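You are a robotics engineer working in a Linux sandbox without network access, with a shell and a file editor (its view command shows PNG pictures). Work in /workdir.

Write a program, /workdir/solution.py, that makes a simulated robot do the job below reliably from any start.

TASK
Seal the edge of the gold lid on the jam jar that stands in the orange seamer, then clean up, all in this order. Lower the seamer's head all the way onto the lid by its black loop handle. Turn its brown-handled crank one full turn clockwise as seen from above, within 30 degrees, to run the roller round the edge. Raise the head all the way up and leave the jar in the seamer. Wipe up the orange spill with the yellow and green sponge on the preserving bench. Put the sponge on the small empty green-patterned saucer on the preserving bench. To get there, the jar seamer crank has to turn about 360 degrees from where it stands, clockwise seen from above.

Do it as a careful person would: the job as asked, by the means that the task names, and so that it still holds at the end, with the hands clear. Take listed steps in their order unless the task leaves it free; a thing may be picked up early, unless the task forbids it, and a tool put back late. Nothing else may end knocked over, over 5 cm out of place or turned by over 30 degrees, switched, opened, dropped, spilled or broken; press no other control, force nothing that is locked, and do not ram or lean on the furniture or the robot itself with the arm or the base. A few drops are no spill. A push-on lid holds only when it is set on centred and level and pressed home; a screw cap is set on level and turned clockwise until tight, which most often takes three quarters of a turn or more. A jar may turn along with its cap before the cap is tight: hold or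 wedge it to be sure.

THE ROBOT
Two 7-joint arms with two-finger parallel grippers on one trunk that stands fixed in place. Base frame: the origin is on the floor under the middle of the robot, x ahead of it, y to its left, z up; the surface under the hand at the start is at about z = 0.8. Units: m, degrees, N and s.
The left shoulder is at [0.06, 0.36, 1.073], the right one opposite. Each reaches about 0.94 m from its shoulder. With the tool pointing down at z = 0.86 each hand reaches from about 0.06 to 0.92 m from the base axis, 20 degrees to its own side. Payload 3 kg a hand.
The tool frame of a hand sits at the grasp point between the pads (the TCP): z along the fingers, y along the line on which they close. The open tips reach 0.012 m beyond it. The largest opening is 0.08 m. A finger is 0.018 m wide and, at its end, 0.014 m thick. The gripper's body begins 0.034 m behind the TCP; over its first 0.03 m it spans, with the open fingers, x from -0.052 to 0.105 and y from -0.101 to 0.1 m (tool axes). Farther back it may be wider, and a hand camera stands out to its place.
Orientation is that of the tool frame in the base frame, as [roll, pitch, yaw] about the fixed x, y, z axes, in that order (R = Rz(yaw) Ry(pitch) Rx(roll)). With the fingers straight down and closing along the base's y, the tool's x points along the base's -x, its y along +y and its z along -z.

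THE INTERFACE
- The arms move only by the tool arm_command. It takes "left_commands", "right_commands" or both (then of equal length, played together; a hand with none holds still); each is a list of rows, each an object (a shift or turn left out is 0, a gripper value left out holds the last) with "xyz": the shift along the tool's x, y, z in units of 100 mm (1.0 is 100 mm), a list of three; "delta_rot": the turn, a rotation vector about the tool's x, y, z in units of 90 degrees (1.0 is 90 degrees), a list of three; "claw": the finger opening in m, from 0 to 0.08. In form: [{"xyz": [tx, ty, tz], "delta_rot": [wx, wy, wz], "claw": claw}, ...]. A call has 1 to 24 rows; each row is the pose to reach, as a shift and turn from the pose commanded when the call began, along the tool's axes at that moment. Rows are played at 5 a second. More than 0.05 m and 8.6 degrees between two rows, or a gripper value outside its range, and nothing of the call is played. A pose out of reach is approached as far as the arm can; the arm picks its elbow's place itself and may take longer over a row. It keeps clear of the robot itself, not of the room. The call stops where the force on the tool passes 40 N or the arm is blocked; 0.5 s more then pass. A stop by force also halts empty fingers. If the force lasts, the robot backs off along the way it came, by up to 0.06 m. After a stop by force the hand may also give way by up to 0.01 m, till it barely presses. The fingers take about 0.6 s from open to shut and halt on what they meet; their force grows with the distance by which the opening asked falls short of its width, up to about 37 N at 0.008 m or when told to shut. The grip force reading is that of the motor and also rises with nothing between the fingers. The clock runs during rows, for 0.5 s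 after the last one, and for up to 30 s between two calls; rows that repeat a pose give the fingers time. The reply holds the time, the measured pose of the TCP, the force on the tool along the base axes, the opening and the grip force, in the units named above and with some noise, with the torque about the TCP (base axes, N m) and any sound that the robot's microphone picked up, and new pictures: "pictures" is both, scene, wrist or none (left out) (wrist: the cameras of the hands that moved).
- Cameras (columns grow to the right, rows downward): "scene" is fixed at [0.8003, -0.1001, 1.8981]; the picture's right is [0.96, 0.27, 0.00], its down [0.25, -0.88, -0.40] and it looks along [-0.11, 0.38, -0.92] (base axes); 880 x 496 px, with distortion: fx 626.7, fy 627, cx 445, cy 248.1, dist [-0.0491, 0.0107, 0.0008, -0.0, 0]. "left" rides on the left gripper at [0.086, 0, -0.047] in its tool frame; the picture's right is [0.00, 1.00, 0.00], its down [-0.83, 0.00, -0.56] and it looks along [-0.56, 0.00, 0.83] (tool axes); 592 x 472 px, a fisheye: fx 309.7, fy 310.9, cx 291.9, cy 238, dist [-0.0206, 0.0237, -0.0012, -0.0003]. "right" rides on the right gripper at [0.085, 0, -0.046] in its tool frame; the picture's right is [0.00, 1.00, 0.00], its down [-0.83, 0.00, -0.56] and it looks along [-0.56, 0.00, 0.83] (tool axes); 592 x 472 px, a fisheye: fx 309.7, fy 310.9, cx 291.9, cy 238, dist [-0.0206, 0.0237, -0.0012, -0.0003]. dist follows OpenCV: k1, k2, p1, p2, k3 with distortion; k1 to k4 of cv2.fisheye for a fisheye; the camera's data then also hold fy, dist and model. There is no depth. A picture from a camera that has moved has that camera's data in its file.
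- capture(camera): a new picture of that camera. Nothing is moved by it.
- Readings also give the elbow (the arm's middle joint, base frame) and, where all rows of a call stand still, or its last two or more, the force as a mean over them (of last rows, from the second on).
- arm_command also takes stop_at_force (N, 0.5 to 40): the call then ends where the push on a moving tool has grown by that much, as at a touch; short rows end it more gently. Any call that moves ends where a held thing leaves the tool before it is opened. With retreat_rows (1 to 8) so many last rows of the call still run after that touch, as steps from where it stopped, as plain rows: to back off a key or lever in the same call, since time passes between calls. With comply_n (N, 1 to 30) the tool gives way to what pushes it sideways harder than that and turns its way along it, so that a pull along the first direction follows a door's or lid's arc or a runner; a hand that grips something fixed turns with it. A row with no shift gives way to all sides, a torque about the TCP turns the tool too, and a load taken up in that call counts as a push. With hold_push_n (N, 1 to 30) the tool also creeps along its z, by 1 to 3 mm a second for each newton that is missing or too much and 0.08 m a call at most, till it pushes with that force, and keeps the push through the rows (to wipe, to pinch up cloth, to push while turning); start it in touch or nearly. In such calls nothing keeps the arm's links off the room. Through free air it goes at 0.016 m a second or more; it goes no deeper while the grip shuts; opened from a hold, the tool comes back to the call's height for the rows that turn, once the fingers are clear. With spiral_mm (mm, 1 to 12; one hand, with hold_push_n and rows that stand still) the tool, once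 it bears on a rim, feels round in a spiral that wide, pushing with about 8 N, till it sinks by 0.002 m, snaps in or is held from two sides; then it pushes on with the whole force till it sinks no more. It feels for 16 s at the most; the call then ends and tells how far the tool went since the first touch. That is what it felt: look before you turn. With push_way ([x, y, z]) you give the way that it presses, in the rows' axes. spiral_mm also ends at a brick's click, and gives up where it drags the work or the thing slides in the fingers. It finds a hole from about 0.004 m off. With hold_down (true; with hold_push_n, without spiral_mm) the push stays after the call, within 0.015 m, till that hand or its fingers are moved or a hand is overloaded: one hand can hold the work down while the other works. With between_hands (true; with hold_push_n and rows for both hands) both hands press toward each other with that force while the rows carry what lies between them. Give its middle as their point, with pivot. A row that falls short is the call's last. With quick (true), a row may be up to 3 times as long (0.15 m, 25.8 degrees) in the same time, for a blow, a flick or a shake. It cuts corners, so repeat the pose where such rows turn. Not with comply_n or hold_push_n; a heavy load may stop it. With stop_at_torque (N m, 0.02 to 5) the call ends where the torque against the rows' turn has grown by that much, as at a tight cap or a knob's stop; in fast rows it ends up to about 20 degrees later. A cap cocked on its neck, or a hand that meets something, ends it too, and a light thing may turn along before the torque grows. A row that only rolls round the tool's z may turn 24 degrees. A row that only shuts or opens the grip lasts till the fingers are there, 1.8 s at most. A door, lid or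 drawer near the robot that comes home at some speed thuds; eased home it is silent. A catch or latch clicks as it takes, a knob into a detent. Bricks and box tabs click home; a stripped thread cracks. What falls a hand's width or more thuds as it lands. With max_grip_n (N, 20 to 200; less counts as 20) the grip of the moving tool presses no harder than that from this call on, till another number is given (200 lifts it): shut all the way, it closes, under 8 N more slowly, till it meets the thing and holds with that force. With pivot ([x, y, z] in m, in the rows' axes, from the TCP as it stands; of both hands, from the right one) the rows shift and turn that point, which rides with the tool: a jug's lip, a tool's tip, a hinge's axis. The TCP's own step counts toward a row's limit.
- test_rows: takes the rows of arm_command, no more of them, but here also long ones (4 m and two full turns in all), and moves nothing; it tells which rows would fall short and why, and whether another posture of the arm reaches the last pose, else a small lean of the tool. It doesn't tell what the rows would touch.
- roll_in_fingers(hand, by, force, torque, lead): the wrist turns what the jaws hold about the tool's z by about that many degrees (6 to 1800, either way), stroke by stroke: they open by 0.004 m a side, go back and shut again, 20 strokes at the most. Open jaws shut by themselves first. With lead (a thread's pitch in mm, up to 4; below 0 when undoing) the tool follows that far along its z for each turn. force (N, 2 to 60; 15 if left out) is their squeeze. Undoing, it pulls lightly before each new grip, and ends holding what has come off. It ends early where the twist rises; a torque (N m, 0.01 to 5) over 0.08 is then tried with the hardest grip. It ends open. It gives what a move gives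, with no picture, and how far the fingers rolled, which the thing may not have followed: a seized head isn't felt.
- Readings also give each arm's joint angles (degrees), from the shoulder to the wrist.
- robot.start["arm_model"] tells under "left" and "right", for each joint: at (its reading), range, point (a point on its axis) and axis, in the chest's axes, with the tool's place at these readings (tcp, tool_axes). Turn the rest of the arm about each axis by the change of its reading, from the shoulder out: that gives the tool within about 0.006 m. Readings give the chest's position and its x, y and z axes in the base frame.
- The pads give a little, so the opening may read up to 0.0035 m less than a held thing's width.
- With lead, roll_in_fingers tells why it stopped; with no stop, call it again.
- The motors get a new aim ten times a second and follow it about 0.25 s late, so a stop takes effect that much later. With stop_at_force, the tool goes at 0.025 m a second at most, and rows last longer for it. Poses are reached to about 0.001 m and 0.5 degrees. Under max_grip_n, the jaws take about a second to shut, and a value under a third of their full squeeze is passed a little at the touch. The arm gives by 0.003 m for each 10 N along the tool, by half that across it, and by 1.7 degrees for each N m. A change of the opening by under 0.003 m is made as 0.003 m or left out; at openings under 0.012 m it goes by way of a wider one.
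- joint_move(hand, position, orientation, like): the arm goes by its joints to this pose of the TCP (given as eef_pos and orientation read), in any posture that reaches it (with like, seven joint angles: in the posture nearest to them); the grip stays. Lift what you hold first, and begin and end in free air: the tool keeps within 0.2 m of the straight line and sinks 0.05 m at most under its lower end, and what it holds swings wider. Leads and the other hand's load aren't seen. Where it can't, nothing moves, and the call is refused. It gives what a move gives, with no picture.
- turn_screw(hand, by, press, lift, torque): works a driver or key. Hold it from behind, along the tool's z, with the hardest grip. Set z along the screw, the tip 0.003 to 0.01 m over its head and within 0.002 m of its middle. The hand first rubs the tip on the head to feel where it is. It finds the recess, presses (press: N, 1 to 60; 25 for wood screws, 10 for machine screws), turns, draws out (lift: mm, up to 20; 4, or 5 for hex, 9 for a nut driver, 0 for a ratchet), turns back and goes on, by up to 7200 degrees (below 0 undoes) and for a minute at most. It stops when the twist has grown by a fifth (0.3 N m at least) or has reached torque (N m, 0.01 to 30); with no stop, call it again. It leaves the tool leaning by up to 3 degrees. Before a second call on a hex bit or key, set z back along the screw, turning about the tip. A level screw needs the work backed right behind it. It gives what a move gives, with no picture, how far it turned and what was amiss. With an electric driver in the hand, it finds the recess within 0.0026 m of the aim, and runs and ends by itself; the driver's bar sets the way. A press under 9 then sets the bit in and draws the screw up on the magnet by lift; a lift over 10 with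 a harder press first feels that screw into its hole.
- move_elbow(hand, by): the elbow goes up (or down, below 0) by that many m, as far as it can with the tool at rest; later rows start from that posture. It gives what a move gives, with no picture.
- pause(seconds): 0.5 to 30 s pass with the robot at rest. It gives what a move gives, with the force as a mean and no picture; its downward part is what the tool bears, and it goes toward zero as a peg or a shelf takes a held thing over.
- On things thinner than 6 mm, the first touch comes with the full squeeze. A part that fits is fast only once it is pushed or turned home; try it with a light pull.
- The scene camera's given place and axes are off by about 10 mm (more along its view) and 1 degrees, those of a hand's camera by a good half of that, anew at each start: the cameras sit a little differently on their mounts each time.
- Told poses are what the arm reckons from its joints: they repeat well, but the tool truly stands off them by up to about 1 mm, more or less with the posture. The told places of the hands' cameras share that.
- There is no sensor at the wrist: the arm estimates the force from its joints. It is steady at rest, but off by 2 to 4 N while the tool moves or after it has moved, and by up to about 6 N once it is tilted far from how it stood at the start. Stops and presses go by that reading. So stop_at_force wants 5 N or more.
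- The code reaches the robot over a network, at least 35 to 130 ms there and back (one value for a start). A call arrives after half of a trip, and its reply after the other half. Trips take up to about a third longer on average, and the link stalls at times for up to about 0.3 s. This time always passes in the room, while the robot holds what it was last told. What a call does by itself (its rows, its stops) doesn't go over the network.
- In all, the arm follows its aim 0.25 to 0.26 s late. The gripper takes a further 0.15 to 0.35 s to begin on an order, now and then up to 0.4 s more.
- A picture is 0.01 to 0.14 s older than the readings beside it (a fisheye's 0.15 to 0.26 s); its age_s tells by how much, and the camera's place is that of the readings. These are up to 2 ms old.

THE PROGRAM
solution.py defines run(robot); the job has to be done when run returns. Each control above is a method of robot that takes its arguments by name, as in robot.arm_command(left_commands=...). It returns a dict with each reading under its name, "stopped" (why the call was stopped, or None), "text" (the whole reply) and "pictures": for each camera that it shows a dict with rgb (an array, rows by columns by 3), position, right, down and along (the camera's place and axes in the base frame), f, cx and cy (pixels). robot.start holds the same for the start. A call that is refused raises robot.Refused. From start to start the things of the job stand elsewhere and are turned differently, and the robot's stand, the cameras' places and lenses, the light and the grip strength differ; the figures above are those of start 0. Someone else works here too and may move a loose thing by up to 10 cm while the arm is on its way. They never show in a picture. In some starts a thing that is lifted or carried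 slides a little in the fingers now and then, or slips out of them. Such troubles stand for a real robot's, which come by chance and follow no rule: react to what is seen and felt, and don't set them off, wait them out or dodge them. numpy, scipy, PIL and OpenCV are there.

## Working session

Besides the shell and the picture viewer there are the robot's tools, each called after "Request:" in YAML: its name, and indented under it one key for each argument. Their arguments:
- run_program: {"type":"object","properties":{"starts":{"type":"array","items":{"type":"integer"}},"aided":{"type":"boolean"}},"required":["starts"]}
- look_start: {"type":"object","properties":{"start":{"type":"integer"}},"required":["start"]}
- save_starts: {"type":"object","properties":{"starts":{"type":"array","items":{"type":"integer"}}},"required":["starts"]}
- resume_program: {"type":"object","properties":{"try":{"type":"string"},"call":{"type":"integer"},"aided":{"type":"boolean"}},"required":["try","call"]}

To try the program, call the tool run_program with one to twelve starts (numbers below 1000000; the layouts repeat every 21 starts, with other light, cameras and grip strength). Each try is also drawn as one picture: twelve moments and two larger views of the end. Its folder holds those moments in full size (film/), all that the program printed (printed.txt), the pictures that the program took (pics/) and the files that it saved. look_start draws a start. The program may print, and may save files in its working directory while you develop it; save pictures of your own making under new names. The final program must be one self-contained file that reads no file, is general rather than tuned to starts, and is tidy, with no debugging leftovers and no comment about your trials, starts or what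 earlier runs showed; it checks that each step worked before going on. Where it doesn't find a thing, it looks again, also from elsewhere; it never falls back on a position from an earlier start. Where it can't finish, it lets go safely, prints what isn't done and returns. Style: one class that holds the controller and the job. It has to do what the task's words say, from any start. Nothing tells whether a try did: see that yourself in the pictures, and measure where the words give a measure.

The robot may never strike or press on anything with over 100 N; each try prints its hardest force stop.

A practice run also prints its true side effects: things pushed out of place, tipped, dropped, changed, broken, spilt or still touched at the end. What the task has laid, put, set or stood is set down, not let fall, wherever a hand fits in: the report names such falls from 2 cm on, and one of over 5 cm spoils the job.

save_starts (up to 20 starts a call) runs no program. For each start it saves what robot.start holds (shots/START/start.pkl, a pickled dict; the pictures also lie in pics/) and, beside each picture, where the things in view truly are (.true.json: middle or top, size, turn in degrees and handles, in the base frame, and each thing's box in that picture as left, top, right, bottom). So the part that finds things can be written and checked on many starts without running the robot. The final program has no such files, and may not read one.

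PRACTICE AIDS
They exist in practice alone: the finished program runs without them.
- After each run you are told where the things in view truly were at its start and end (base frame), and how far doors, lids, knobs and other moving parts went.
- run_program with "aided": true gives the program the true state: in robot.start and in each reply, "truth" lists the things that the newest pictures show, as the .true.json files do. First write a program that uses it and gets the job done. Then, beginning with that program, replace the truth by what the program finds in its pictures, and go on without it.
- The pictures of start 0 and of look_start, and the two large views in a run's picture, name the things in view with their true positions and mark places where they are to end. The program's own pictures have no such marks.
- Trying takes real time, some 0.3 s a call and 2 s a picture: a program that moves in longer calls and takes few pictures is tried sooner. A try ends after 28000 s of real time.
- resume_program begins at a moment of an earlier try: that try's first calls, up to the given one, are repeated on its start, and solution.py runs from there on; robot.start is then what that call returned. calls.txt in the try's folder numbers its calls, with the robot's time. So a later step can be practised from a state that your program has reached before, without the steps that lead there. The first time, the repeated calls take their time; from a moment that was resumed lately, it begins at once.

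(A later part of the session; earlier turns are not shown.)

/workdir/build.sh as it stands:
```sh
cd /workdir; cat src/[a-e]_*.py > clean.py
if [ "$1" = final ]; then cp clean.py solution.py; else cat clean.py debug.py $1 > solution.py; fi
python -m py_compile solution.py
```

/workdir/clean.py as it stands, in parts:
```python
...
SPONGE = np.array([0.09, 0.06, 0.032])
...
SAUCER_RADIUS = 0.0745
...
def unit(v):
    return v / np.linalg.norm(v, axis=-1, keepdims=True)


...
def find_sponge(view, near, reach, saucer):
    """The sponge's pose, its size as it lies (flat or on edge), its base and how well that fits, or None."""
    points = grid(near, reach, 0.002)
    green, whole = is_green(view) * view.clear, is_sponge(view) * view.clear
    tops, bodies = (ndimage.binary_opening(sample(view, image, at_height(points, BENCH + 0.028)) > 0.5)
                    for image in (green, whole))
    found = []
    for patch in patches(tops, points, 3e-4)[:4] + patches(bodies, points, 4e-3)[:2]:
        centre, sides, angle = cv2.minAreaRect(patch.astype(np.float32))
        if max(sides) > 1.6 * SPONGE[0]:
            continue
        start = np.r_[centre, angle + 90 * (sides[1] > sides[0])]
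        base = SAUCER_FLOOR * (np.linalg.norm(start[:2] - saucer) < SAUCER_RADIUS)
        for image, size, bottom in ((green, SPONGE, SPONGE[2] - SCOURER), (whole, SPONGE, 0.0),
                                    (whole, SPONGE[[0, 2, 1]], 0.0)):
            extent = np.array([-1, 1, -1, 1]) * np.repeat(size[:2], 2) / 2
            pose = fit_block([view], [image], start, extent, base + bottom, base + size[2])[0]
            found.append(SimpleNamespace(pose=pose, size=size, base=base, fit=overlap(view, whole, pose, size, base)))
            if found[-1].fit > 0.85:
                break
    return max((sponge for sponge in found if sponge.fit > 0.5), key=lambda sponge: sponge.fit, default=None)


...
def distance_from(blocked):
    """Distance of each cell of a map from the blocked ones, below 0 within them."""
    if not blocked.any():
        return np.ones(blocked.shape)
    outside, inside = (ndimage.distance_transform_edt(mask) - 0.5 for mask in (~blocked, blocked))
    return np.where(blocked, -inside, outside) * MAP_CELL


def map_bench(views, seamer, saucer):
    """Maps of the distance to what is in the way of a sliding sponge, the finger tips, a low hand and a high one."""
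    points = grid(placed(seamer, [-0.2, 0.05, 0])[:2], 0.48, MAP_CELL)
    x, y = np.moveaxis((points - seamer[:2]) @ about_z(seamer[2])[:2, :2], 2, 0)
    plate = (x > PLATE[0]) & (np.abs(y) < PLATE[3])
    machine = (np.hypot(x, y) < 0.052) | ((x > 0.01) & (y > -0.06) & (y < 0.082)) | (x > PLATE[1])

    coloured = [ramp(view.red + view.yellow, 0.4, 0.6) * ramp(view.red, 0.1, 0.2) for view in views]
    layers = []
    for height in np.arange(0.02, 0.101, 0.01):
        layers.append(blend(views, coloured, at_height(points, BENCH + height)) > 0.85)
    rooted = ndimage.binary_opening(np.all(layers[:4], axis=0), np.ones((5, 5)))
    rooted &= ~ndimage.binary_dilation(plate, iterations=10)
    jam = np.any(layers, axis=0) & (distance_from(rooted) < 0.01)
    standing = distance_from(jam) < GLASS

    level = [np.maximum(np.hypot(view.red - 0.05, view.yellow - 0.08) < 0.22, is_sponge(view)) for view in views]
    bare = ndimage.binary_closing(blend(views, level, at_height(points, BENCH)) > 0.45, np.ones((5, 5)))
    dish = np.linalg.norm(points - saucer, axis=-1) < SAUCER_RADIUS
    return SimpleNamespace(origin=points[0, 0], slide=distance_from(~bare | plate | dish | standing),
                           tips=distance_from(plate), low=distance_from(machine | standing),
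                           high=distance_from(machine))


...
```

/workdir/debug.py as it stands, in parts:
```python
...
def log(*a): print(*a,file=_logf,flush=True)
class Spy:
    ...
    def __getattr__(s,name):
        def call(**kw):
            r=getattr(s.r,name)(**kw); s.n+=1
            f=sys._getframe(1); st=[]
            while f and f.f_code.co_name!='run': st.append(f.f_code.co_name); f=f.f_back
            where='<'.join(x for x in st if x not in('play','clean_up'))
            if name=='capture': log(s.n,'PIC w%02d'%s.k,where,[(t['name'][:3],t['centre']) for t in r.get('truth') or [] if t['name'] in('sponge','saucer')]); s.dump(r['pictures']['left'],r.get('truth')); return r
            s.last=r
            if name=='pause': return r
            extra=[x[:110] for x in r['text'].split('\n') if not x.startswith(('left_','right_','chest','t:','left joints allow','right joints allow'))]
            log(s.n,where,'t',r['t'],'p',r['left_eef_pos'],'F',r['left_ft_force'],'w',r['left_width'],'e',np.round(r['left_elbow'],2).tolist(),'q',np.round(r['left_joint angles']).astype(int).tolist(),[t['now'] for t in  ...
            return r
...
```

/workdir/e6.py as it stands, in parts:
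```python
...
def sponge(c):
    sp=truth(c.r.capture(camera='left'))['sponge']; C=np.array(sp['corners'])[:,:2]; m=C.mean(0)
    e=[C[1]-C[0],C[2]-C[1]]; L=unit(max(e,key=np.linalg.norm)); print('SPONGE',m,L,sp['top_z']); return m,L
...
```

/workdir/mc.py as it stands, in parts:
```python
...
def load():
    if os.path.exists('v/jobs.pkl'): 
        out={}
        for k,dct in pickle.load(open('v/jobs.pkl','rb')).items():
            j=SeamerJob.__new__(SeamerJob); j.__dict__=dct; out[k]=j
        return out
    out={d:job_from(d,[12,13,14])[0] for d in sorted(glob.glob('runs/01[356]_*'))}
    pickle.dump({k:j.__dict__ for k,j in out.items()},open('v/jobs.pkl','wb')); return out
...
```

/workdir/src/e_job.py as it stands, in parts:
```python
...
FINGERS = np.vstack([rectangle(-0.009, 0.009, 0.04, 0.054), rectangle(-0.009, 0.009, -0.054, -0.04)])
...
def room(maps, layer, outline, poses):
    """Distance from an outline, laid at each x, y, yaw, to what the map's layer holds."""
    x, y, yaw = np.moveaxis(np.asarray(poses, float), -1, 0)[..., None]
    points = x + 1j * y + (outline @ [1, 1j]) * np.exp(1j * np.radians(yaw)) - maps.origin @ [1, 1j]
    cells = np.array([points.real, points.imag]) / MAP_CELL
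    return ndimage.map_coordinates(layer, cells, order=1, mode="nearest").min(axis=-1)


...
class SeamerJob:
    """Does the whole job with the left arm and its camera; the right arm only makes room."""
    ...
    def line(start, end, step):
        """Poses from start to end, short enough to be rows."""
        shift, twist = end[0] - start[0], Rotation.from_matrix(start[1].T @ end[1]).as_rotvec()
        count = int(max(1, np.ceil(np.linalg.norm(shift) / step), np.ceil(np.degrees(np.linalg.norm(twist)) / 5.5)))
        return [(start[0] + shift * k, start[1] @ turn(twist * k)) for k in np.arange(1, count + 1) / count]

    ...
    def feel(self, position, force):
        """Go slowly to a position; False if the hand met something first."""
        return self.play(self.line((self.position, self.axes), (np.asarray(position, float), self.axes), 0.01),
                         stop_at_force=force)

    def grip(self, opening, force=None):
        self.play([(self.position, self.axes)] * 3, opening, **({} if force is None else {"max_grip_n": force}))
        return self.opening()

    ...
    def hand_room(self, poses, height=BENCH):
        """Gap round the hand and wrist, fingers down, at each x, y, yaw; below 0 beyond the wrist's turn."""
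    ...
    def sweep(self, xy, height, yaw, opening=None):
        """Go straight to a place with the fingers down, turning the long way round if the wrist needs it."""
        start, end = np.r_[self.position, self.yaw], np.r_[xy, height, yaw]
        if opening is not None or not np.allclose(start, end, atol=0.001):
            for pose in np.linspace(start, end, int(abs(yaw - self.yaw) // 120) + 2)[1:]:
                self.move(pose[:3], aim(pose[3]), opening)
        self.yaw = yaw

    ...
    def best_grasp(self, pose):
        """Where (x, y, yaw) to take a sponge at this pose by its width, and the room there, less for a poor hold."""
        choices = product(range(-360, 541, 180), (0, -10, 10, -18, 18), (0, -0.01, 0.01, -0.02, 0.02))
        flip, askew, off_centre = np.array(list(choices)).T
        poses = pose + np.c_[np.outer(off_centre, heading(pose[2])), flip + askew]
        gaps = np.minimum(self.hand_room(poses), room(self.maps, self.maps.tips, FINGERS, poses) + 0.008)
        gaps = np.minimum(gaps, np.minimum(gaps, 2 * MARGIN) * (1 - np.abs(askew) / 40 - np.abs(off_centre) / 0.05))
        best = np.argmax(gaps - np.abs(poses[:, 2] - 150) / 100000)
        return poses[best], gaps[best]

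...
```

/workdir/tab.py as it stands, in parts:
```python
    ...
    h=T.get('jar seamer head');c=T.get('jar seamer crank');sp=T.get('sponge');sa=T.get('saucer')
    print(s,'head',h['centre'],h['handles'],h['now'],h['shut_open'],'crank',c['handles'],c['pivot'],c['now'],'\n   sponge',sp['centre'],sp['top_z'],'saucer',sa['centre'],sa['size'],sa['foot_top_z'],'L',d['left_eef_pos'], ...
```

View /workdir/v/a.png

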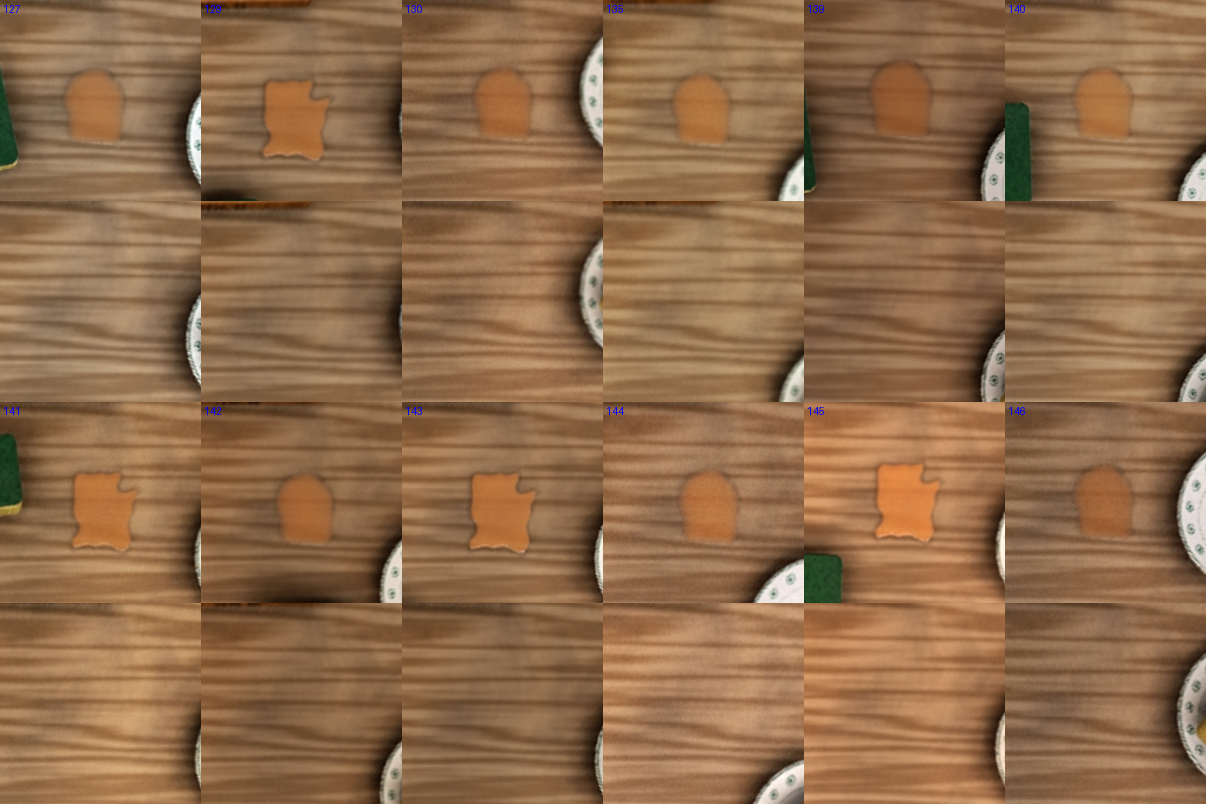

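```bash
cd /workdir && cp clean.py backup/clean_v4.py && python - <<'E'
def sub(p,pairs):
    s=open(p).read()
    for a,b in pairs:
        assert s.count(a)==1,(p,a)
        s=s.replace(a,b)
    open(p,'w').write(s)
sub('src/e_job.py',[('''        """Go slowly to a position; False if the hand met something first."""
        return self.play(self.line((self.position, self.axes), (np.asarray(position, float), self.axes), 0.01),
                         stop_at_force=force)
''','''        """Go slowly to a position; False if the hand meets something, which it must feel twice at one place."""
        goal = (np.asarray(position, float), self.axes)
        for attempt in range(4):
            before = self.position
            if self.play(self.line((before, self.axes), goal, 0.01), stop_at_force=force):
                return True
            if attempt and np.linalg.norm(self.position - before) < 0.004:
                break
        return False
'''),('''        gaps = np.minimum(self.hand_room(poses), room(self.maps, self.maps.tips, FINGERS, poses) + 0.008)
''','''        gaps = self.hand_room(poses)
        if not self.sponge.base:
            gaps = np.minimum(gaps, room(self.maps, self.maps.tips, FINGERS, poses) + 0.008)
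''')])
sub('src/d_bench.py',[("np.linalg.norm(start[:2] - saucer) < SAUCER_RADIUS)","np.linalg.norm(start[:2] - saucer) < SAUCER_RADIUS + SPONGE[1] / 3)"),
("tips=distance_from(plate), low","tips=distance_from(plate | dish), low")])
E
cat > faults.py <<'E'

import os
def run(robot):
    k=int(os.getcwd().split('start')[-1].split('/')[0]) if 'start' in os.getcwd() else -1
    F={0:'drop',2:'droprim',3:'rim4',5:'rim7',6:'rim9',7:'saucer',8:'sponge',10:'lead',12:'wipe',15:'droprim2',16:'crank',17:'rim55'}.get(k)
    log('FAULT',k,F,os.getcwd()); print('FAULT',F)
    s=Spy(robot); J=s.job=SeamerJob(s); done=set()
    def once(n):
        if n in done: return False
        done.add(n); return True
    put,survey,wipe,wind,play=J.put_on_saucer,J.survey,J.wipe,J.wind,J.play
    def drop(): J.grip(0.075); J.grip(0.0,20)
    def put2():
        r=put()
        if once('put'):
            to=unit(J.soiled.mean(axis=0)-J.saucer)
            if F.startswith('rim'):
                d={'rim4':.04,'rim7':.07,'rim9':.09,'rim55':.055}[F]
                J.sweep(J.position[:2]+d*to,J.position[2],J.yaw+{'rim7':50,'rim55':-40}.get(F,0))
            if F.startswith('droprim'):
                J.sweep(J.position[:2]+(.06 if F=='droprim' else .075)*to,J.position[2],J.yaw+(0 if F=='droprim' else 60)); drop()
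        return r
    def survey2():
        survey()
        if once('survey'):
            if F=='saucer': J.saucer=J.saucer+[.07,-.07]
            if F=='sponge': J.sponge.pose+=[.06,-.07,20]
    def wipe2():
        if once('wipe'):
            if F=='drop': J.sweep(J.position[:2]+[.02,-.03],J.position[2],J.yaw); drop()
            if F=='lead': J.lead+=.025
        return wipe()
    def play2(poses,opening=None,**o):
        if F=='wipe' and 'hold_push_n' in o and once('play'):
            play(poses[:2],opening,**o); J.grip(.075); J.sweep(J.position[:2],J.position[2]+.04,J.yaw); J.grip(0.0,20); return False
        return play(poses,opening,**o)
    def wind2(a,g):
        return wind(a,a+(170 if once('w1') else 80)) if 'w2' not in done and (once('w2') if 'w1' in done else True) else wind(a,g)
    J.put_on_saucer,J.survey,J.wipe,J.play=put2,survey2,wipe2,play2
    if F=='crank': J.wind=wind2
    else: J.lower_head=J.turn_crank=J.raise_head=lambda:None
    J.run()
E
sh build.sh faults.py; head -3 runs/021_start127/log.txt | cut -c1-100; ls runs/021_start127 | head -40 | tr '\n' ' '; ls -d /workdir/runs/* | tail -1
```

```text
1 park_right_arm<find_seamer t 3.0 p [0.4607, 0.4752, 1.2946] F [-0.1, -0.4, -1.5] w 0.08 e [0.01, 0
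   = spot_seamer ([0.862, 0.284, 0. ])
2 move<look_from<find_seamer t 6.5 p [0.5922, 0.2533, 1.0499] F [-1.4, 1.9, 0.8] w 0.08 e [0.14, 0.3
calls.txt film film.png log.txt pics printed.txt solution.py w00.pkl w01.pkl w02.pkl w03.pkl w04.pkl w05.pkl w06.pkl w07.pkl w08.pkl w09.pkl w10.pkl w11.pkl w12.pkl w13.pkl w14.pkl w15.pkl w16.pkl w17.pkl w18.pkl w19.pkl w20.pkl w21.pkl w22.pkl w23.pkl /workdir/runs/021_start146
```

```bash
cd /workdir && python - <<'E'
import pickle,glob
T={}
for k in range(21):
    try: d=pickle.load(open(f'shots/{k}/start.pkl','rb'))
    except Exception as e: print(k,e); continue
    T[k]=list(d['left_eef_pos'])+list(d['right_eef_pos'])
s=open('faults.py').read()
old=s[s.index("    k=int("):s.index("    F={")]
s=s.replace(old,f"    T={T!r}\n    k=min(T,key=lambda k:np.linalg.norm(np.r_[robot.start['left_eef_pos'],robot.start['right_eef_pos']]-T[k]))\n")
open('faults.py','w').write(s); print(len(T),len({tuple(v) for v in T.values()}))
E
sh build.sh faults.py
```

```text
21 21
```

Request:
run_program:
  starts: [0,2,3,5,6,7,8,10,12,15,16,17]
  aided: true

```text
start 0: the program ran to its end; ended at 165 s after 94 calls; force stops 0; side effects: none; picture: runs/022_start0/film.png
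truly, at the start (base frame, m): jar seamer head middle [0.89, 0.247, 1.027], slid to 0.04 (shut 0.0, open 0.106); jar seamer crank middle [0.797, 0.233, 1.099], turned to 0.0 degrees (shut 0.0, open 360.0); sponge middle [0.531, 0.21, 0.816]; saucer middle [0.538, 0.019, 0.809], turned -98.0 degrees
truly, at the end (base frame, m): jar seamer head middle [0.89, 0.247, 1.027], slid to 0.04 (shut 0.0, open 0.106); jar seamer crank middle [0.797, 0.233, 1.099], turned to 0.0 degrees (shut 0.0, open 360.0); sponge middle [0.538, 0.019, 0.822]; saucer middle [0.538, 0.019, 0.809], turned -98.0 degrees; open apricot jam jar middle [0.58, 0.39, 0.853], turned -90.0 degrees; fruit dryer dial middle [0.671, -0.4, 1.078], turned to 0.0 degrees (shut 0.0, open 180.0); canning lid middle [0.86, 0.24, 0.93], turned 0.0 degrees; open apricot jam jar middle [0.86, 0.24, 0.873], turned 0.0 degrees
truly, parts that move: jar seamer head slides from 0 (shut) to 106 (open) mm: 40 at the start, 40 to 40 on the way, 40 at the end; jar seamer crank turns from 0 (shut) to 360 (open) degrees: 0 at the start, 0 to 0 on the way, 0 at the end; fruit dryer dial turns from 0 (shut) to 180 (open) degrees: 0 at the start, 0 to 0 on the way, 0 at the end; tomato press crank turns from 0 (shut) to 360 (open) degrees: -0 at the start, -0 to -0 on the way, -0 at the end; fruit dryer door turns from 0 (shut) to 115 (open) degrees: 0 at the start, 0 to 0 on the way, 0 at the end; fruit dryer top tray slides from 0 (shut) to 190 (open) mm: 0 at the start, 0 to 0 on the way, 0 at the end
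FAULT drop
The lid is sealed, the spill is wiped up and the sponge lies on the saucer.

start 2: the program ran to its end; ended at 134 s after 73 calls; force stops 0; side effects: none; picture: runs/022_start2/film.png
truly, at the start (base frame, m): jar seamer head middle [0.94, 0.297, 1.027], slid to 0.04 (shut 0.0, open 0.106); jar seamer crank middle [0.847, 0.283, 1.099], turned to 0.0 degrees (shut 0.0, open 360.0); sponge middle [0.569, 0.329, 0.816]; saucer middle [0.623, 0.063, 0.809], turned -173.0 degrees; fruit dryer dial middle [0.721, -0.35, 1.078], turned to 0.0 degrees (shut 0.0, open 180.0)
truly, at the end (base frame, m): jar seamer head middle [0.94, 0.297, 1.027], slid to 0.04 (shut 0.0, open 0.106); jar seamer crank middle [0.847, 0.283, 1.099], turned to 0.0 degrees (shut 0.0, open 360.0); sponge middle [0.617, 0.079, 0.825]; saucer middle [0.622, 0.063, 0.809], turned -172.0 degrees; open apricot jam jar middle [0.63, 0.44, 0.853], turned -90.0 degrees; fruit dryer dial middle [0.721, -0.35, 1.078], turned to 0.0 degrees (shut 0.0, open 180.0); canning lid middle [0.91, 0.29, 0.93], turned 0.0 degrees; open apricot jam jar middle [0.91, 0.29, 0.873], turned 0.0 degrees
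truly, parts that move: jar seamer head slides from 0 (shut) to 106 (open) mm: 40 at the start, 40 to 40 on the way, 40 at the end; jar seamer crank turns from 0 (shut) to 360 (open) degrees: 0 at the start, 0 to 0 on the way, 0 at the end; fruit dryer dial turns from 0 (shut) to 180 (open) degrees: 0 at the start, 0 to 0 on the way, 0 at the end; tomato press crank turns from 0 (shut) to 360 (open) degrees: -0 at the start, -0 to -0 on the way, -0 at the end; fruit dryer door turns from 0 (shut) to 115 (open) degrees: 0 at the start, 0 to 0 on the way, 0 at the end; fruit dryer top tray slides from 0 (shut) to 190 (open) mm: 0 at the start, 0 to 0 on the way, 0 at the end
FAULT droprim
The lid is sealed, the spill is wiped up and the sponge lies on the saucer.

start 3: the program ran to its end; ended at 187 s after 112 calls; force stops 0; side effects: none; picture: runs/022_start3/film.png
truly, at the start (base frame, m): jar seamer head middle [0.94, 0.297, 1.027], slid to 0.04 (shut 0.0, open 0.106); jar seamer crank middle [0.847, 0.283, 1.099], turned to 0.0 degrees (shut 0.0, open 360.0); sponge middle [0.571, 0.289, 0.816]; saucer middle [0.691, 0.051, 0.809], turned 177.0 degrees
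truly, at the end (base frame, m): jar seamer head middle [0.94, 0.297, 1.027], slid to 0.04 (shut 0.0, open 0.106); jar seamer crank middle [0.847, 0.283, 1.099], turned to 0.0 degrees (shut 0.0, open 360.0); sponge middle [0.685, 0.045, 0.822]; saucer middle [0.685, 0.043, 0.809], turned -178.0 degrees; open apricot jam jar middle [0.63, 0.44, 0.853], turned -90.0 degrees; fruit dryer dial middle [0.721, -0.35, 1.078], turned to 0.0 degrees (shut 0.0, open 180.0); canning lid middle [0.91, 0.29, 0.93], turned 0.0 degrees; open apricot jam jar middle [0.91, 0.29, 0.873], turned 0.0 degrees
truly, parts that move: jar seamer head slides from 0 (shut) to 106 (open) mm: 40 at the start, 40 to 40 on the way, 40 at the end; jar seamer crank turns from 0 (shut) to 360 (open) degrees: 0 at the start, 0 to 0 on the way, 0 at the end; fruit dryer dial turns from 0 (shut) to 180 (open) degrees: 0 at the start, 0 to 0 on the way, 0 at the end; tomato press crank turns from 0 (shut) to 360 (open) degrees: -0 at the start, -0 to -0 on the way, -0 at the end; fruit dryer door turns from 0 (shut) to 115 (open) degrees: 0 at the start, 0 to 0 on the way, 0 at the end; fruit dryer bottom tray slides from 0 (shut) to 190 (open) mm: 0 at the start, 0 to 0 on the way, 0 at the end; fruit dryer top tray slides from 0 (shut) to 190 (open) mm: 0 at the start, 0 to 0 on the way, 0 at the end
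FAULT rim4
The lid is sealed, the spill is wiped up and the sponge lies on the saucer.

start 5: the program ran to its end; ended at 196 s after 101 calls; force stops 0; side effects: none; picture: runs/022_start5/film.png
truly, at the start (base frame, m): jar seamer head middle [0.89, 0.297, 1.027], slid to 0.04 (shut 0.0, open 0.106); jar seamer crank middle [0.797, 0.283, 1.099], turned to 0.0 degrees (shut 0.0, open 360.0); sponge middle [0.5, 0.323, 0.816]; saucer middle [0.6, 0.06, 0.809], turned 0.0 degrees; fruit dryer dial middle [0.671, -0.35, 1.078], turned to 0.0 degrees (shut 0.0, open 180.0)
truly, at the end (base frame, m): jar seamer head middle [0.89, 0.297, 1.027], slid to 0.04 (shut 0.0, open 0.106); jar seamer crank middle [0.797, 0.283, 1.099], turned to 0.0 degrees (shut 0.0, open 360.0); sponge middle [0.609, 0.055, 0.823]; saucer middle [0.614, 0.061, 0.809], turned 19.0 degrees; open apricot jam jar middle [0.58, 0.44, 0.853], turned -90.0 degrees; fruit dryer dial middle [0.671, -0.35, 1.078], turned to 0.0 degrees (shut 0.0, open 180.0); canning lid middle [0.86, 0.29, 0.93], turned 0.0 degrees; open apricot jam jar middle [0.86, 0.29, 0.873], turned 0.0 degrees
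truly, parts that move: jar seamer head slides from 0 (shut) to 106 (open) mm: 40 at the start, 40 to 40 on the way, 40 at the end; jar seamer crank turns from 0 (shut) to 360 (open) degrees: 0 at the start, 0 to 0 on the way, 0 at the end; fruit dryer dial turns from 0 (shut) to 180 (open) degrees: 0 at the start, 0 to 0 on the way, 0 at the end; tomato press crank turns from 0 (shut) to 360 (open) degrees: -0 at the start, -0 to -0 on the way, -0 at the end; fruit dryer door turns from 0 (shut) to 115 (open) degrees: 0 at the start, 0 to 0 on the way, 0 at the end; fruit dryer bottom tray slides from 0 (shut) to 190 (open) mm: 0 at the start, 0 to 0 on the way, 0 at the end; fruit dryer middle tray slides from 0 (shut) to 190 (open) mm: 0 at the start, 0 to 0 on the way, 0 at the end; fruit dryer top tray slides from 0 (shut) to 190 (open) mm: 0 at the start, 0 to 0 on the way, 0 at the end
FAULT rim7
The lid is sealed, the spill is wiped up and the sponge lies on the saucer.

start 6: the program ran to its end; ended at 196 s after 109 calls; force stops 0; side effects: none; picture: runs/022_start6/film.png
truly, at the start (base frame, m): jar seamer head middle [0.94, 0.297, 1.027], slid to 0.04 (shut 0.0, open 0.106); jar seamer crank middle [0.847, 0.283, 1.099], turned to 0.0 degrees (shut 0.0, open 360.0); sponge middle [0.559, 0.333, 0.816]; saucer middle [0.65, 0.06, 0.809], turned 0.0 degrees; fruit dryer dial middle [0.721, -0.35, 1.078], turned to 0.0 degrees (shut 0.0, open 180.0)
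truly, at the end (base frame, m): jar seamer head middle [0.94, 0.297, 1.027], slid to 0.04 (shut 0.0, open 0.106); jar seamer crank middle [0.847, 0.283, 1.099], turned to 0.0 degrees (shut 0.0, open 360.0); sponge middle [0.655, 0.047, 0.822]; saucer middle [0.654, 0.046, 0.809], turned 11.0 degrees; open apricot jam jar middle [0.63, 0.44, 0.853], turned -90.0 degrees; fruit dryer dial middle [0.721, -0.35, 1.078], turned to 0.0 degrees (shut 0.0, open 180.0); canning lid middle [0.91, 0.29, 0.93], turned 0.0 degrees; open apricot jam jar middle [0.91, 0.29, 0.873], turned 0.0 degrees
truly, parts that move: jar seamer head slides from 0 (shut) to 106 (open) mm: 40 at the start, 40 to 40 on the way, 40 at the end; jar seamer crank turns from 0 (shut) to 360 (open) degrees: 0 at the start, 0 to 0 on the way, 0 at the end; fruit dryer dial turns from 0 (shut) to 180 (open) degrees: 0 at the start, 0 to 0 on the way, 0 at the end; tomato press crank turns from 0 (shut) to 360 (open) degrees: -0 at the start, -0 to -0 on the way, -0 at the end; fruit dryer door turns from 0 (shut) to 115 (open) degrees: 0 at the start, 0 to 0 on the way, 0 at the end; fruit dryer top tray slides from 0 (shut) to 190 (open) mm: 0 at the start, 0 to 0 on the way, 0 at the end
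FAULT rim9
The lid is sealed, the spill is wiped up and the sponge lies on the saucer.

start 7: the program ran to its end; ended at 133 s after 73 calls; force stops 0; side effects: none; picture: runs/022_start7/film.png
truly, at the start (base frame, m): jar seamer head middle [0.94, 0.297, 1.027], slid to 0.04 (shut 0.0, open 0.106); jar seamer crank middle [0.847, 0.283, 1.099], turned to 0.0 degrees (shut 0.0, open 360.0); sponge middle [0.751, 0.519, 0.816]; saucer middle [0.68, 0.066, 0.809], turned 167.0 degrees
truly, at the end (base frame, m): jar seamer head middle [0.94, 0.297, 1.027], slid to 0.04 (shut 0.0, open 0.106); jar seamer crank middle [0.847, 0.283, 1.099], turned to 0.0 degrees (shut 0.0, open 360.0); sponge middle [0.678, 0.068, 0.822]; saucer middle [0.68, 0.066, 0.809], turned 167.0 degrees; open apricot jam jar middle [0.63, 0.44, 0.853], turned -90.0 degrees; fruit dryer dial middle [0.721, -0.35, 1.078], turned to 0.0 degrees (shut 0.0, open 180.0); canning lid middle [0.91, 0.29, 0.93], turned 0.0 degrees; open apricot jam jar middle [0.91, 0.29, 0.873], turned 0.0 degrees
truly, parts that move: jar seamer head slides from 0 (shut) to 106 (open) mm: 40 at the start, 40 to 40 on the way, 40 at the end; jar seamer crank turns from 0 (shut) to 360 (open) degrees: 0 at the start, 0 to 0 on the way, 0 at the end; fruit dryer dial turns from 0 (shut) to 180 (open) degrees: 0 at the start, 0 to 0 on the way, 0 at the end; tomato press crank turns from 0 (shut) to 360 (open) degrees: -0 at the start, -0 to -0 on the way, -0 at the end; fruit dryer door turns from 0 (shut) to 115 (open) degrees: 0 at the start, 0 to 0 on the way, 0 at the end; fruit dryer top tray slides from 0 (shut) to 190 (open) mm: 0 at the start, 0 to 0 on the way, 0 at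 the end
FAULT saucer
The lid is sealed, the spill is wiped up and the sponge lies on the saucer.

start 8: the program ran to its end; ended at 134 s after 71 calls; force stops 0; side effects: none; picture: runs/022_start8/film.png
truly, at the start (base frame, m): jar seamer head middle [0.94, 0.297, 1.027], slid to 0.04 (shut 0.0, open 0.106); jar seamer crank middle [0.847, 0.283, 1.099], turned to 0.0 degrees (shut 0.0, open 360.0); sponge middle [0.59, 0.317, 0.816]; saucer middle [0.599, 0.074, 0.809], turned -83.0 degrees
truly, at the end (base frame, m): jar seamer head middle [0.94, 0.297, 1.027], slid to 0.04 (shut 0.0, open 0.106); jar seamer crank middle [0.847, 0.283, 1.099], turned to 0.0 degrees (shut 0.0, open 360.0); sponge middle [0.6, 0.071, 0.822]; saucer middle [0.599, 0.074, 0.809], turned -83.0 degrees; open apricot jam jar middle [0.63, 0.44, 0.853], turned -90.0 degrees; fruit dryer dial middle [0.721, -0.35, 1.078], turned to 0.0 degrees (shut 0.0, open 180.0); canning lid middle [0.91, 0.29, 0.93], turned 0.0 degrees; open apricot jam jar middle [0.91, 0.29, 0.873], turned 0.0 degrees
truly, parts that move: jar seamer head slides from 0 (shut) to 106 (open) mm: 40 at the start, 40 to 40 on the way, 40 at the end; jar seamer crank turns from 0 (shut) to 360 (open) degrees: 0 at the start, 0 to 0 on the way, 0 at the end; fruit dryer dial turns from 0 (shut) to 180 (open) degrees: 0 at the start, 0 to 0 on the way, 0 at the end; tomato press crank turns from 0 (shut) to 360 (open) degrees: -0 at the start, -0 to -0 on the way, -0 at the end; fruit dryer door turns from 0 (shut) to 115 (open) degrees: 0 at the start, 0 to 0 on the way, 0 at the end; fruit dryer top tray slides from 0 (shut) to 190 (open) mm: 0 at the start, 0 to 0 on the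 way, 0 at the end
FAULT sponge
The lid is sealed, the spill is wiped up and the sponge lies on the saucer.

start 10: the program ran to its end; ended at 204 s after 105 calls; force stops 0; side effects: butter saucer tipped; butter saucer was pushed out of place; butter saucer was dropped, not set down; picture: runs/022_start10/film.png
truly, at the start (base frame, m): jar seamer head middle [0.94, 0.297, 1.027], slid to 0.04 (shut 0.0, open 0.106); jar seamer crank middle [0.847, 0.283, 1.099], turned to 0.0 degrees (shut 0.0, open 360.0); sponge middle [0.562, 0.278, 0.816]; saucer middle [0.65, 0.06, 0.809], turned 0.0 degrees; fruit dryer dial middle [0.721, -0.35, 1.078], turned to 0.0 degrees (shut 0.0, open 180.0)
truly, at the end (base frame, m): jar seamer head middle [0.94, 0.297, 1.027], slid to 0.04 (shut 0.0, open 0.106); jar seamer crank middle [0.847, 0.283, 1.099], turned to 0.0 degrees (shut 0.0, open 360.0); sponge middle [0.627, 0.55, 0.816]; saucer middle [0.639, 0.553, 0.827], turned -112.0 degrees; fruit dryer dial middle [0.721, -0.35, 1.078], turned to 0.0 degrees (shut 0.0, open 180.0)
truly, parts that move: jar seamer head slides from 0 (shut) to 106 (open) mm: 40 at the start, 40 to 40 on the way, 40 at the end; jar seamer crank turns from 0 (shut) to 360 (open) degrees: 0 at the start, 0 to 0 on the way, 0 at the end; fruit dryer dial turns from 0 (shut) to 180 (open) degrees: 0 at the start, 0 to 0 on the way, 0 at the end; tomato press crank turns from 0 (shut) to 360 (open) degrees: -0 at the start, -0 to -0 on the way, -0 at the end; fruit dryer door turns from 0 (shut) to 115 (open) degrees: 0 at the start, 0 to 0 on the way, 0 at the end; fruit dryer top tray slides from 0 (shut) to 190 (open) mm: 0 at the start, 0 to 0 on the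 way, 0 at the end
FAULT lead
Stopped: the sponge is nowhere to be seen. Not done: wipe up the spill and put the sponge on the saucer.

start 12: the program ran to its end; ended at 178 s after 99 calls; force stops 0; side effects: none; picture: runs/022_start12/film.png
truly, at the start (base frame, m): jar seamer head middle [0.94, 0.297, 1.027], slid to 0.04 (shut 0.0, open 0.106); jar seamer crank middle [0.847, 0.283, 1.099], turned to 0.0 degrees (shut 0.0, open 360.0); sponge middle [0.56, 0.222, 0.816]; saucer middle [0.65, 0.06, 0.809], turned 0.0 degrees; fruit dryer dial middle [0.721, -0.35, 1.078], turned to 0.0 degrees (shut 0.0, open 180.0)
truly, at the end (base frame, m): jar seamer head middle [0.94, 0.297, 1.027], slid to 0.04 (shut 0.0, open 0.106); jar seamer crank middle [0.847, 0.283, 1.099], turned to 0.0 degrees (shut 0.0, open 360.0); sponge middle [0.65, 0.06, 0.822]; saucer middle [0.65, 0.06, 0.809], turned 0.0 degrees; open apricot jam jar middle [0.63, 0.44, 0.853], turned -90.0 degrees; fruit dryer dial middle [0.721, -0.35, 1.078], turned to 0.0 degrees (shut 0.0, open 180.0); canning lid middle [0.91, 0.29, 0.93], turned 0.0 degrees; open apricot jam jar middle [0.91, 0.29, 0.873], turned 0.0 degrees
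truly, parts that move: jar seamer head slides from 0 (shut) to 106 (open) mm: 40 at the start, 40 to 40 on the way, 40 at the end; jar seamer crank turns from 0 (shut) to 360 (open) degrees: 0 at the start, 0 to 0 on the way, 0 at the end; fruit dryer dial turns from 0 (shut) to 180 (open) degrees: 0 at the start, 0 to 0 on the way, 0 at the end; tomato press crank turns from 0 (shut) to 360 (open) degrees: -0 at the start, -0 to -0 on the way, -0 at the end; fruit dryer door turns from 0 (shut) to 115 (open) degrees: 0 at the start, 0 to 0 on the way, 0 at the end; fruit dryer top tray slides from 0 (shut) to 190 (open) mm: 0 at the start, 0 to 0 on the way, 0 at the end
FAULT wipe
The lid is sealed, the spill is wiped up and the sponge lies on the saucer.

start 15: the program ran to its end; ended at 238 s after 124 calls; force stops 0; side effects: none; picture: runs/022_start15/film.png
truly, at the start (base frame, m): jar seamer head middle [0.89, 0.247, 1.027], slid to 0.04 (shut 0.0, open 0.106); jar seamer crank middle [0.797, 0.233, 1.099], turned to 0.0 degrees (shut 0.0, open 360.0); sponge middle [0.675, 0.302, 0.816]; saucer middle [0.6, 0.01, 0.809], turned 0.0 degrees
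truly, at the end (base frame, m): jar seamer head middle [0.89, 0.247, 1.027], slid to 0.04 (shut 0.0, open 0.106); jar seamer crank middle [0.797, 0.233, 1.099], turned to 0.0 degrees (shut 0.0, open 360.0); sponge middle [0.598, 0.009, 0.822]; saucer middle [0.6, 0.009, 0.809], turned 0.0 degrees; open apricot jam jar middle [0.58, 0.39, 0.853], turned -90.0 degrees; fruit dryer dial middle [0.671, -0.4, 1.078], turned to 0.0 degrees (shut 0.0, open 180.0); canning lid middle [0.86, 0.24, 0.93], turned 0.0 degrees; open apricot jam jar middle [0.86, 0.24, 0.873], turned 0.0 degrees
truly, parts that move: jar seamer head slides from 0 (shut) to 106 (open) mm: 40 at the start, 40 to 40 on the way, 40 at the end; jar seamer crank turns from 0 (shut) to 360 (open) degrees: 0 at the start, 0 to 0 on the way, 0 at the end; fruit dryer dial turns from 0 (shut) to 180 (open) degrees: 0 at the start, 0 to 0 on the way, 0 at the end; tomato press crank turns from 0 (shut) to 360 (open) degrees: -0 at the start, -0 to -0 on the way, -0 at the end; fruit dryer door turns from 0 (shut) to 115 (open) degrees: 0 at the start, 0 to 0 on the way, 0 at the end; fruit dryer bottom tray slides from 0 (shut) to 190 (open) mm: 0 at the start, 0 to 0 on the way, 0 at the end; fruit dryer top tray slides from 0 (shut) to 190 (open) mm: 0 at the start, 0 to 0 on the way, 0 at the end
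FAULT droprim2
The lid is sealed, the spill is wiped up and the sponge lies on the saucer.

start 16: the program ran to its end; ended at 408 s after 222 calls; force stops 0; side effects: none; picture: runs/022_start16/film.png
truly, at the start (base frame, m): jar seamer head middle [0.94, 0.297, 1.027], slid to 0.04 (shut 0.0, open 0.106); jar seamer crank middle [0.847, 0.283, 1.099], turned to 0.0 degrees (shut 0.0, open 360.0); sponge middle [0.569, 0.223, 0.816]; saucer middle [0.615, 0.075, 0.809], turned -9.0 degrees; open apricot jam jar middle [0.63, 0.44, 0.853], turned -90.0 degrees
truly, at the end (base frame, m): jar seamer head middle [0.94, 0.297, 1.067], slid to 0.0 (shut 0.0, open 0.106); jar seamer crank middle [0.847, 0.28, 1.139], turned to 357.4 degrees (shut 0.0, open 360.0); sponge middle [0.615, 0.078, 0.822]; saucer middle [0.615, 0.075, 0.809], turned -9.0 degrees; open apricot jam jar middle [0.63, 0.44, 0.853], turned -90.0 degrees; fruit dryer dial middle [0.721, -0.35, 1.078], turned to 0.0 degrees (shut 0.0, open 180.0); canning lid middle [0.91, 0.29, 0.93], turned 0.0 degrees; open apricot jam jar middle [0.91, 0.29, 0.873], turned 0.0 degrees
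truly, parts that move: jar seamer head slides from 0 (shut) to 106 (open) mm: 40 at the start, -0 to 104.2 on the way, 0 at the end; jar seamer crank turns from 0 (shut) to 360 (open) degrees: 0 at the start, 0 to 357.4 on the way, 357.4 at the end; fruit dryer dial turns from 0 (shut) to 180 (open) degrees: 0 at the start, 0 to 0 on the way, 0 at the end; tomato press crank turns from 0 (shut) to 360 (open) degrees: -0 at the start, -0 to -0 on the way, -0 at the end; fruit dryer door turns from 0 (shut) to 115 (open) degrees: 0 at the start, 0 to 0 on the way, 0 at the end; fruit dryer top tray slides from 0 (shut) to 190 (open) mm: 0 at the start, 0 to 0 on the way, 0 at the end
FAULT crank
The lid is sealed, the spill is wiped up and the sponge lies on the saucer.

start 17: the program ran to its end; ended at 237 s after 136 calls; force stops 0; side effects: spare sponge tipped; butter saucer was pushed out of place; butter saucer was dropped, not set down; picture: runs/022_start17/film.png
truly, at the start (base frame, m): jar seamer head middle [0.94, 0.297, 1.027], slid to 0.04 (shut 0.0, open 0.106); jar seamer crank middle [0.847, 0.283, 1.099], turned to 0.0 degrees (shut 0.0, open 360.0); sponge middle [0.555, 0.345, 0.816]; saucer middle [0.65, 0.06, 0.809], turned 0.0 degrees
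truly, at the end (base frame, m): jar seamer head middle [0.94, 0.297, 1.027], slid to 0.04 (shut 0.0, open 0.106); jar seamer crank middle [0.847, 0.283, 1.099], turned to 0.0 degrees (shut 0.0, open 360.0); sponge middle [0.693, 0.311, 0.822]; saucer middle [0.693, 0.305, 0.809], turned 31.0 degrees; open apricot jam jar middle [0.63, 0.44, 0.853], turned -90.0 degrees; fruit dryer dial middle [0.721, -0.35, 1.078], turned to 0.0 degrees (shut 0.0, open 180.0); canning lid middle [0.914, 0.289, 0.93], turned -3.0 degrees; open apricot jam jar middle [0.91, 0.29, 0.873], turned 0.0 degrees
truly, parts that move: jar seamer head slides from 0 (shut) to 106 (open) mm: 40 at the start, 40 to 40 on the way, 40 at the end; jar seamer crank turns from 0 (shut) to 360 (open) degrees: 0 at the start, 0 to 0 on the way, 0 at the end; fruit dryer dial turns from 0 (shut) to 180 (open) degrees: 0 at the start, 0 to 0 on the way, 0 at the end; tomato press crank turns from 0 (shut) to 360 (open) degrees: -0 at the start, -0 to -0 on the way, -0 at the end; fruit dryer door turns from 0 (shut) to 115 (open) degrees: 0 at the start, 0 to 0 on the way, 0 at the end; fruit dryer top tray slides from 0 (shut) to 190 (open) mm: 0 at the start, 0 to 0 on the way, 0 at the end
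FAULT rim55
The lid is sealed, the spill is wiped up and the sponge lies on the saucer.
```

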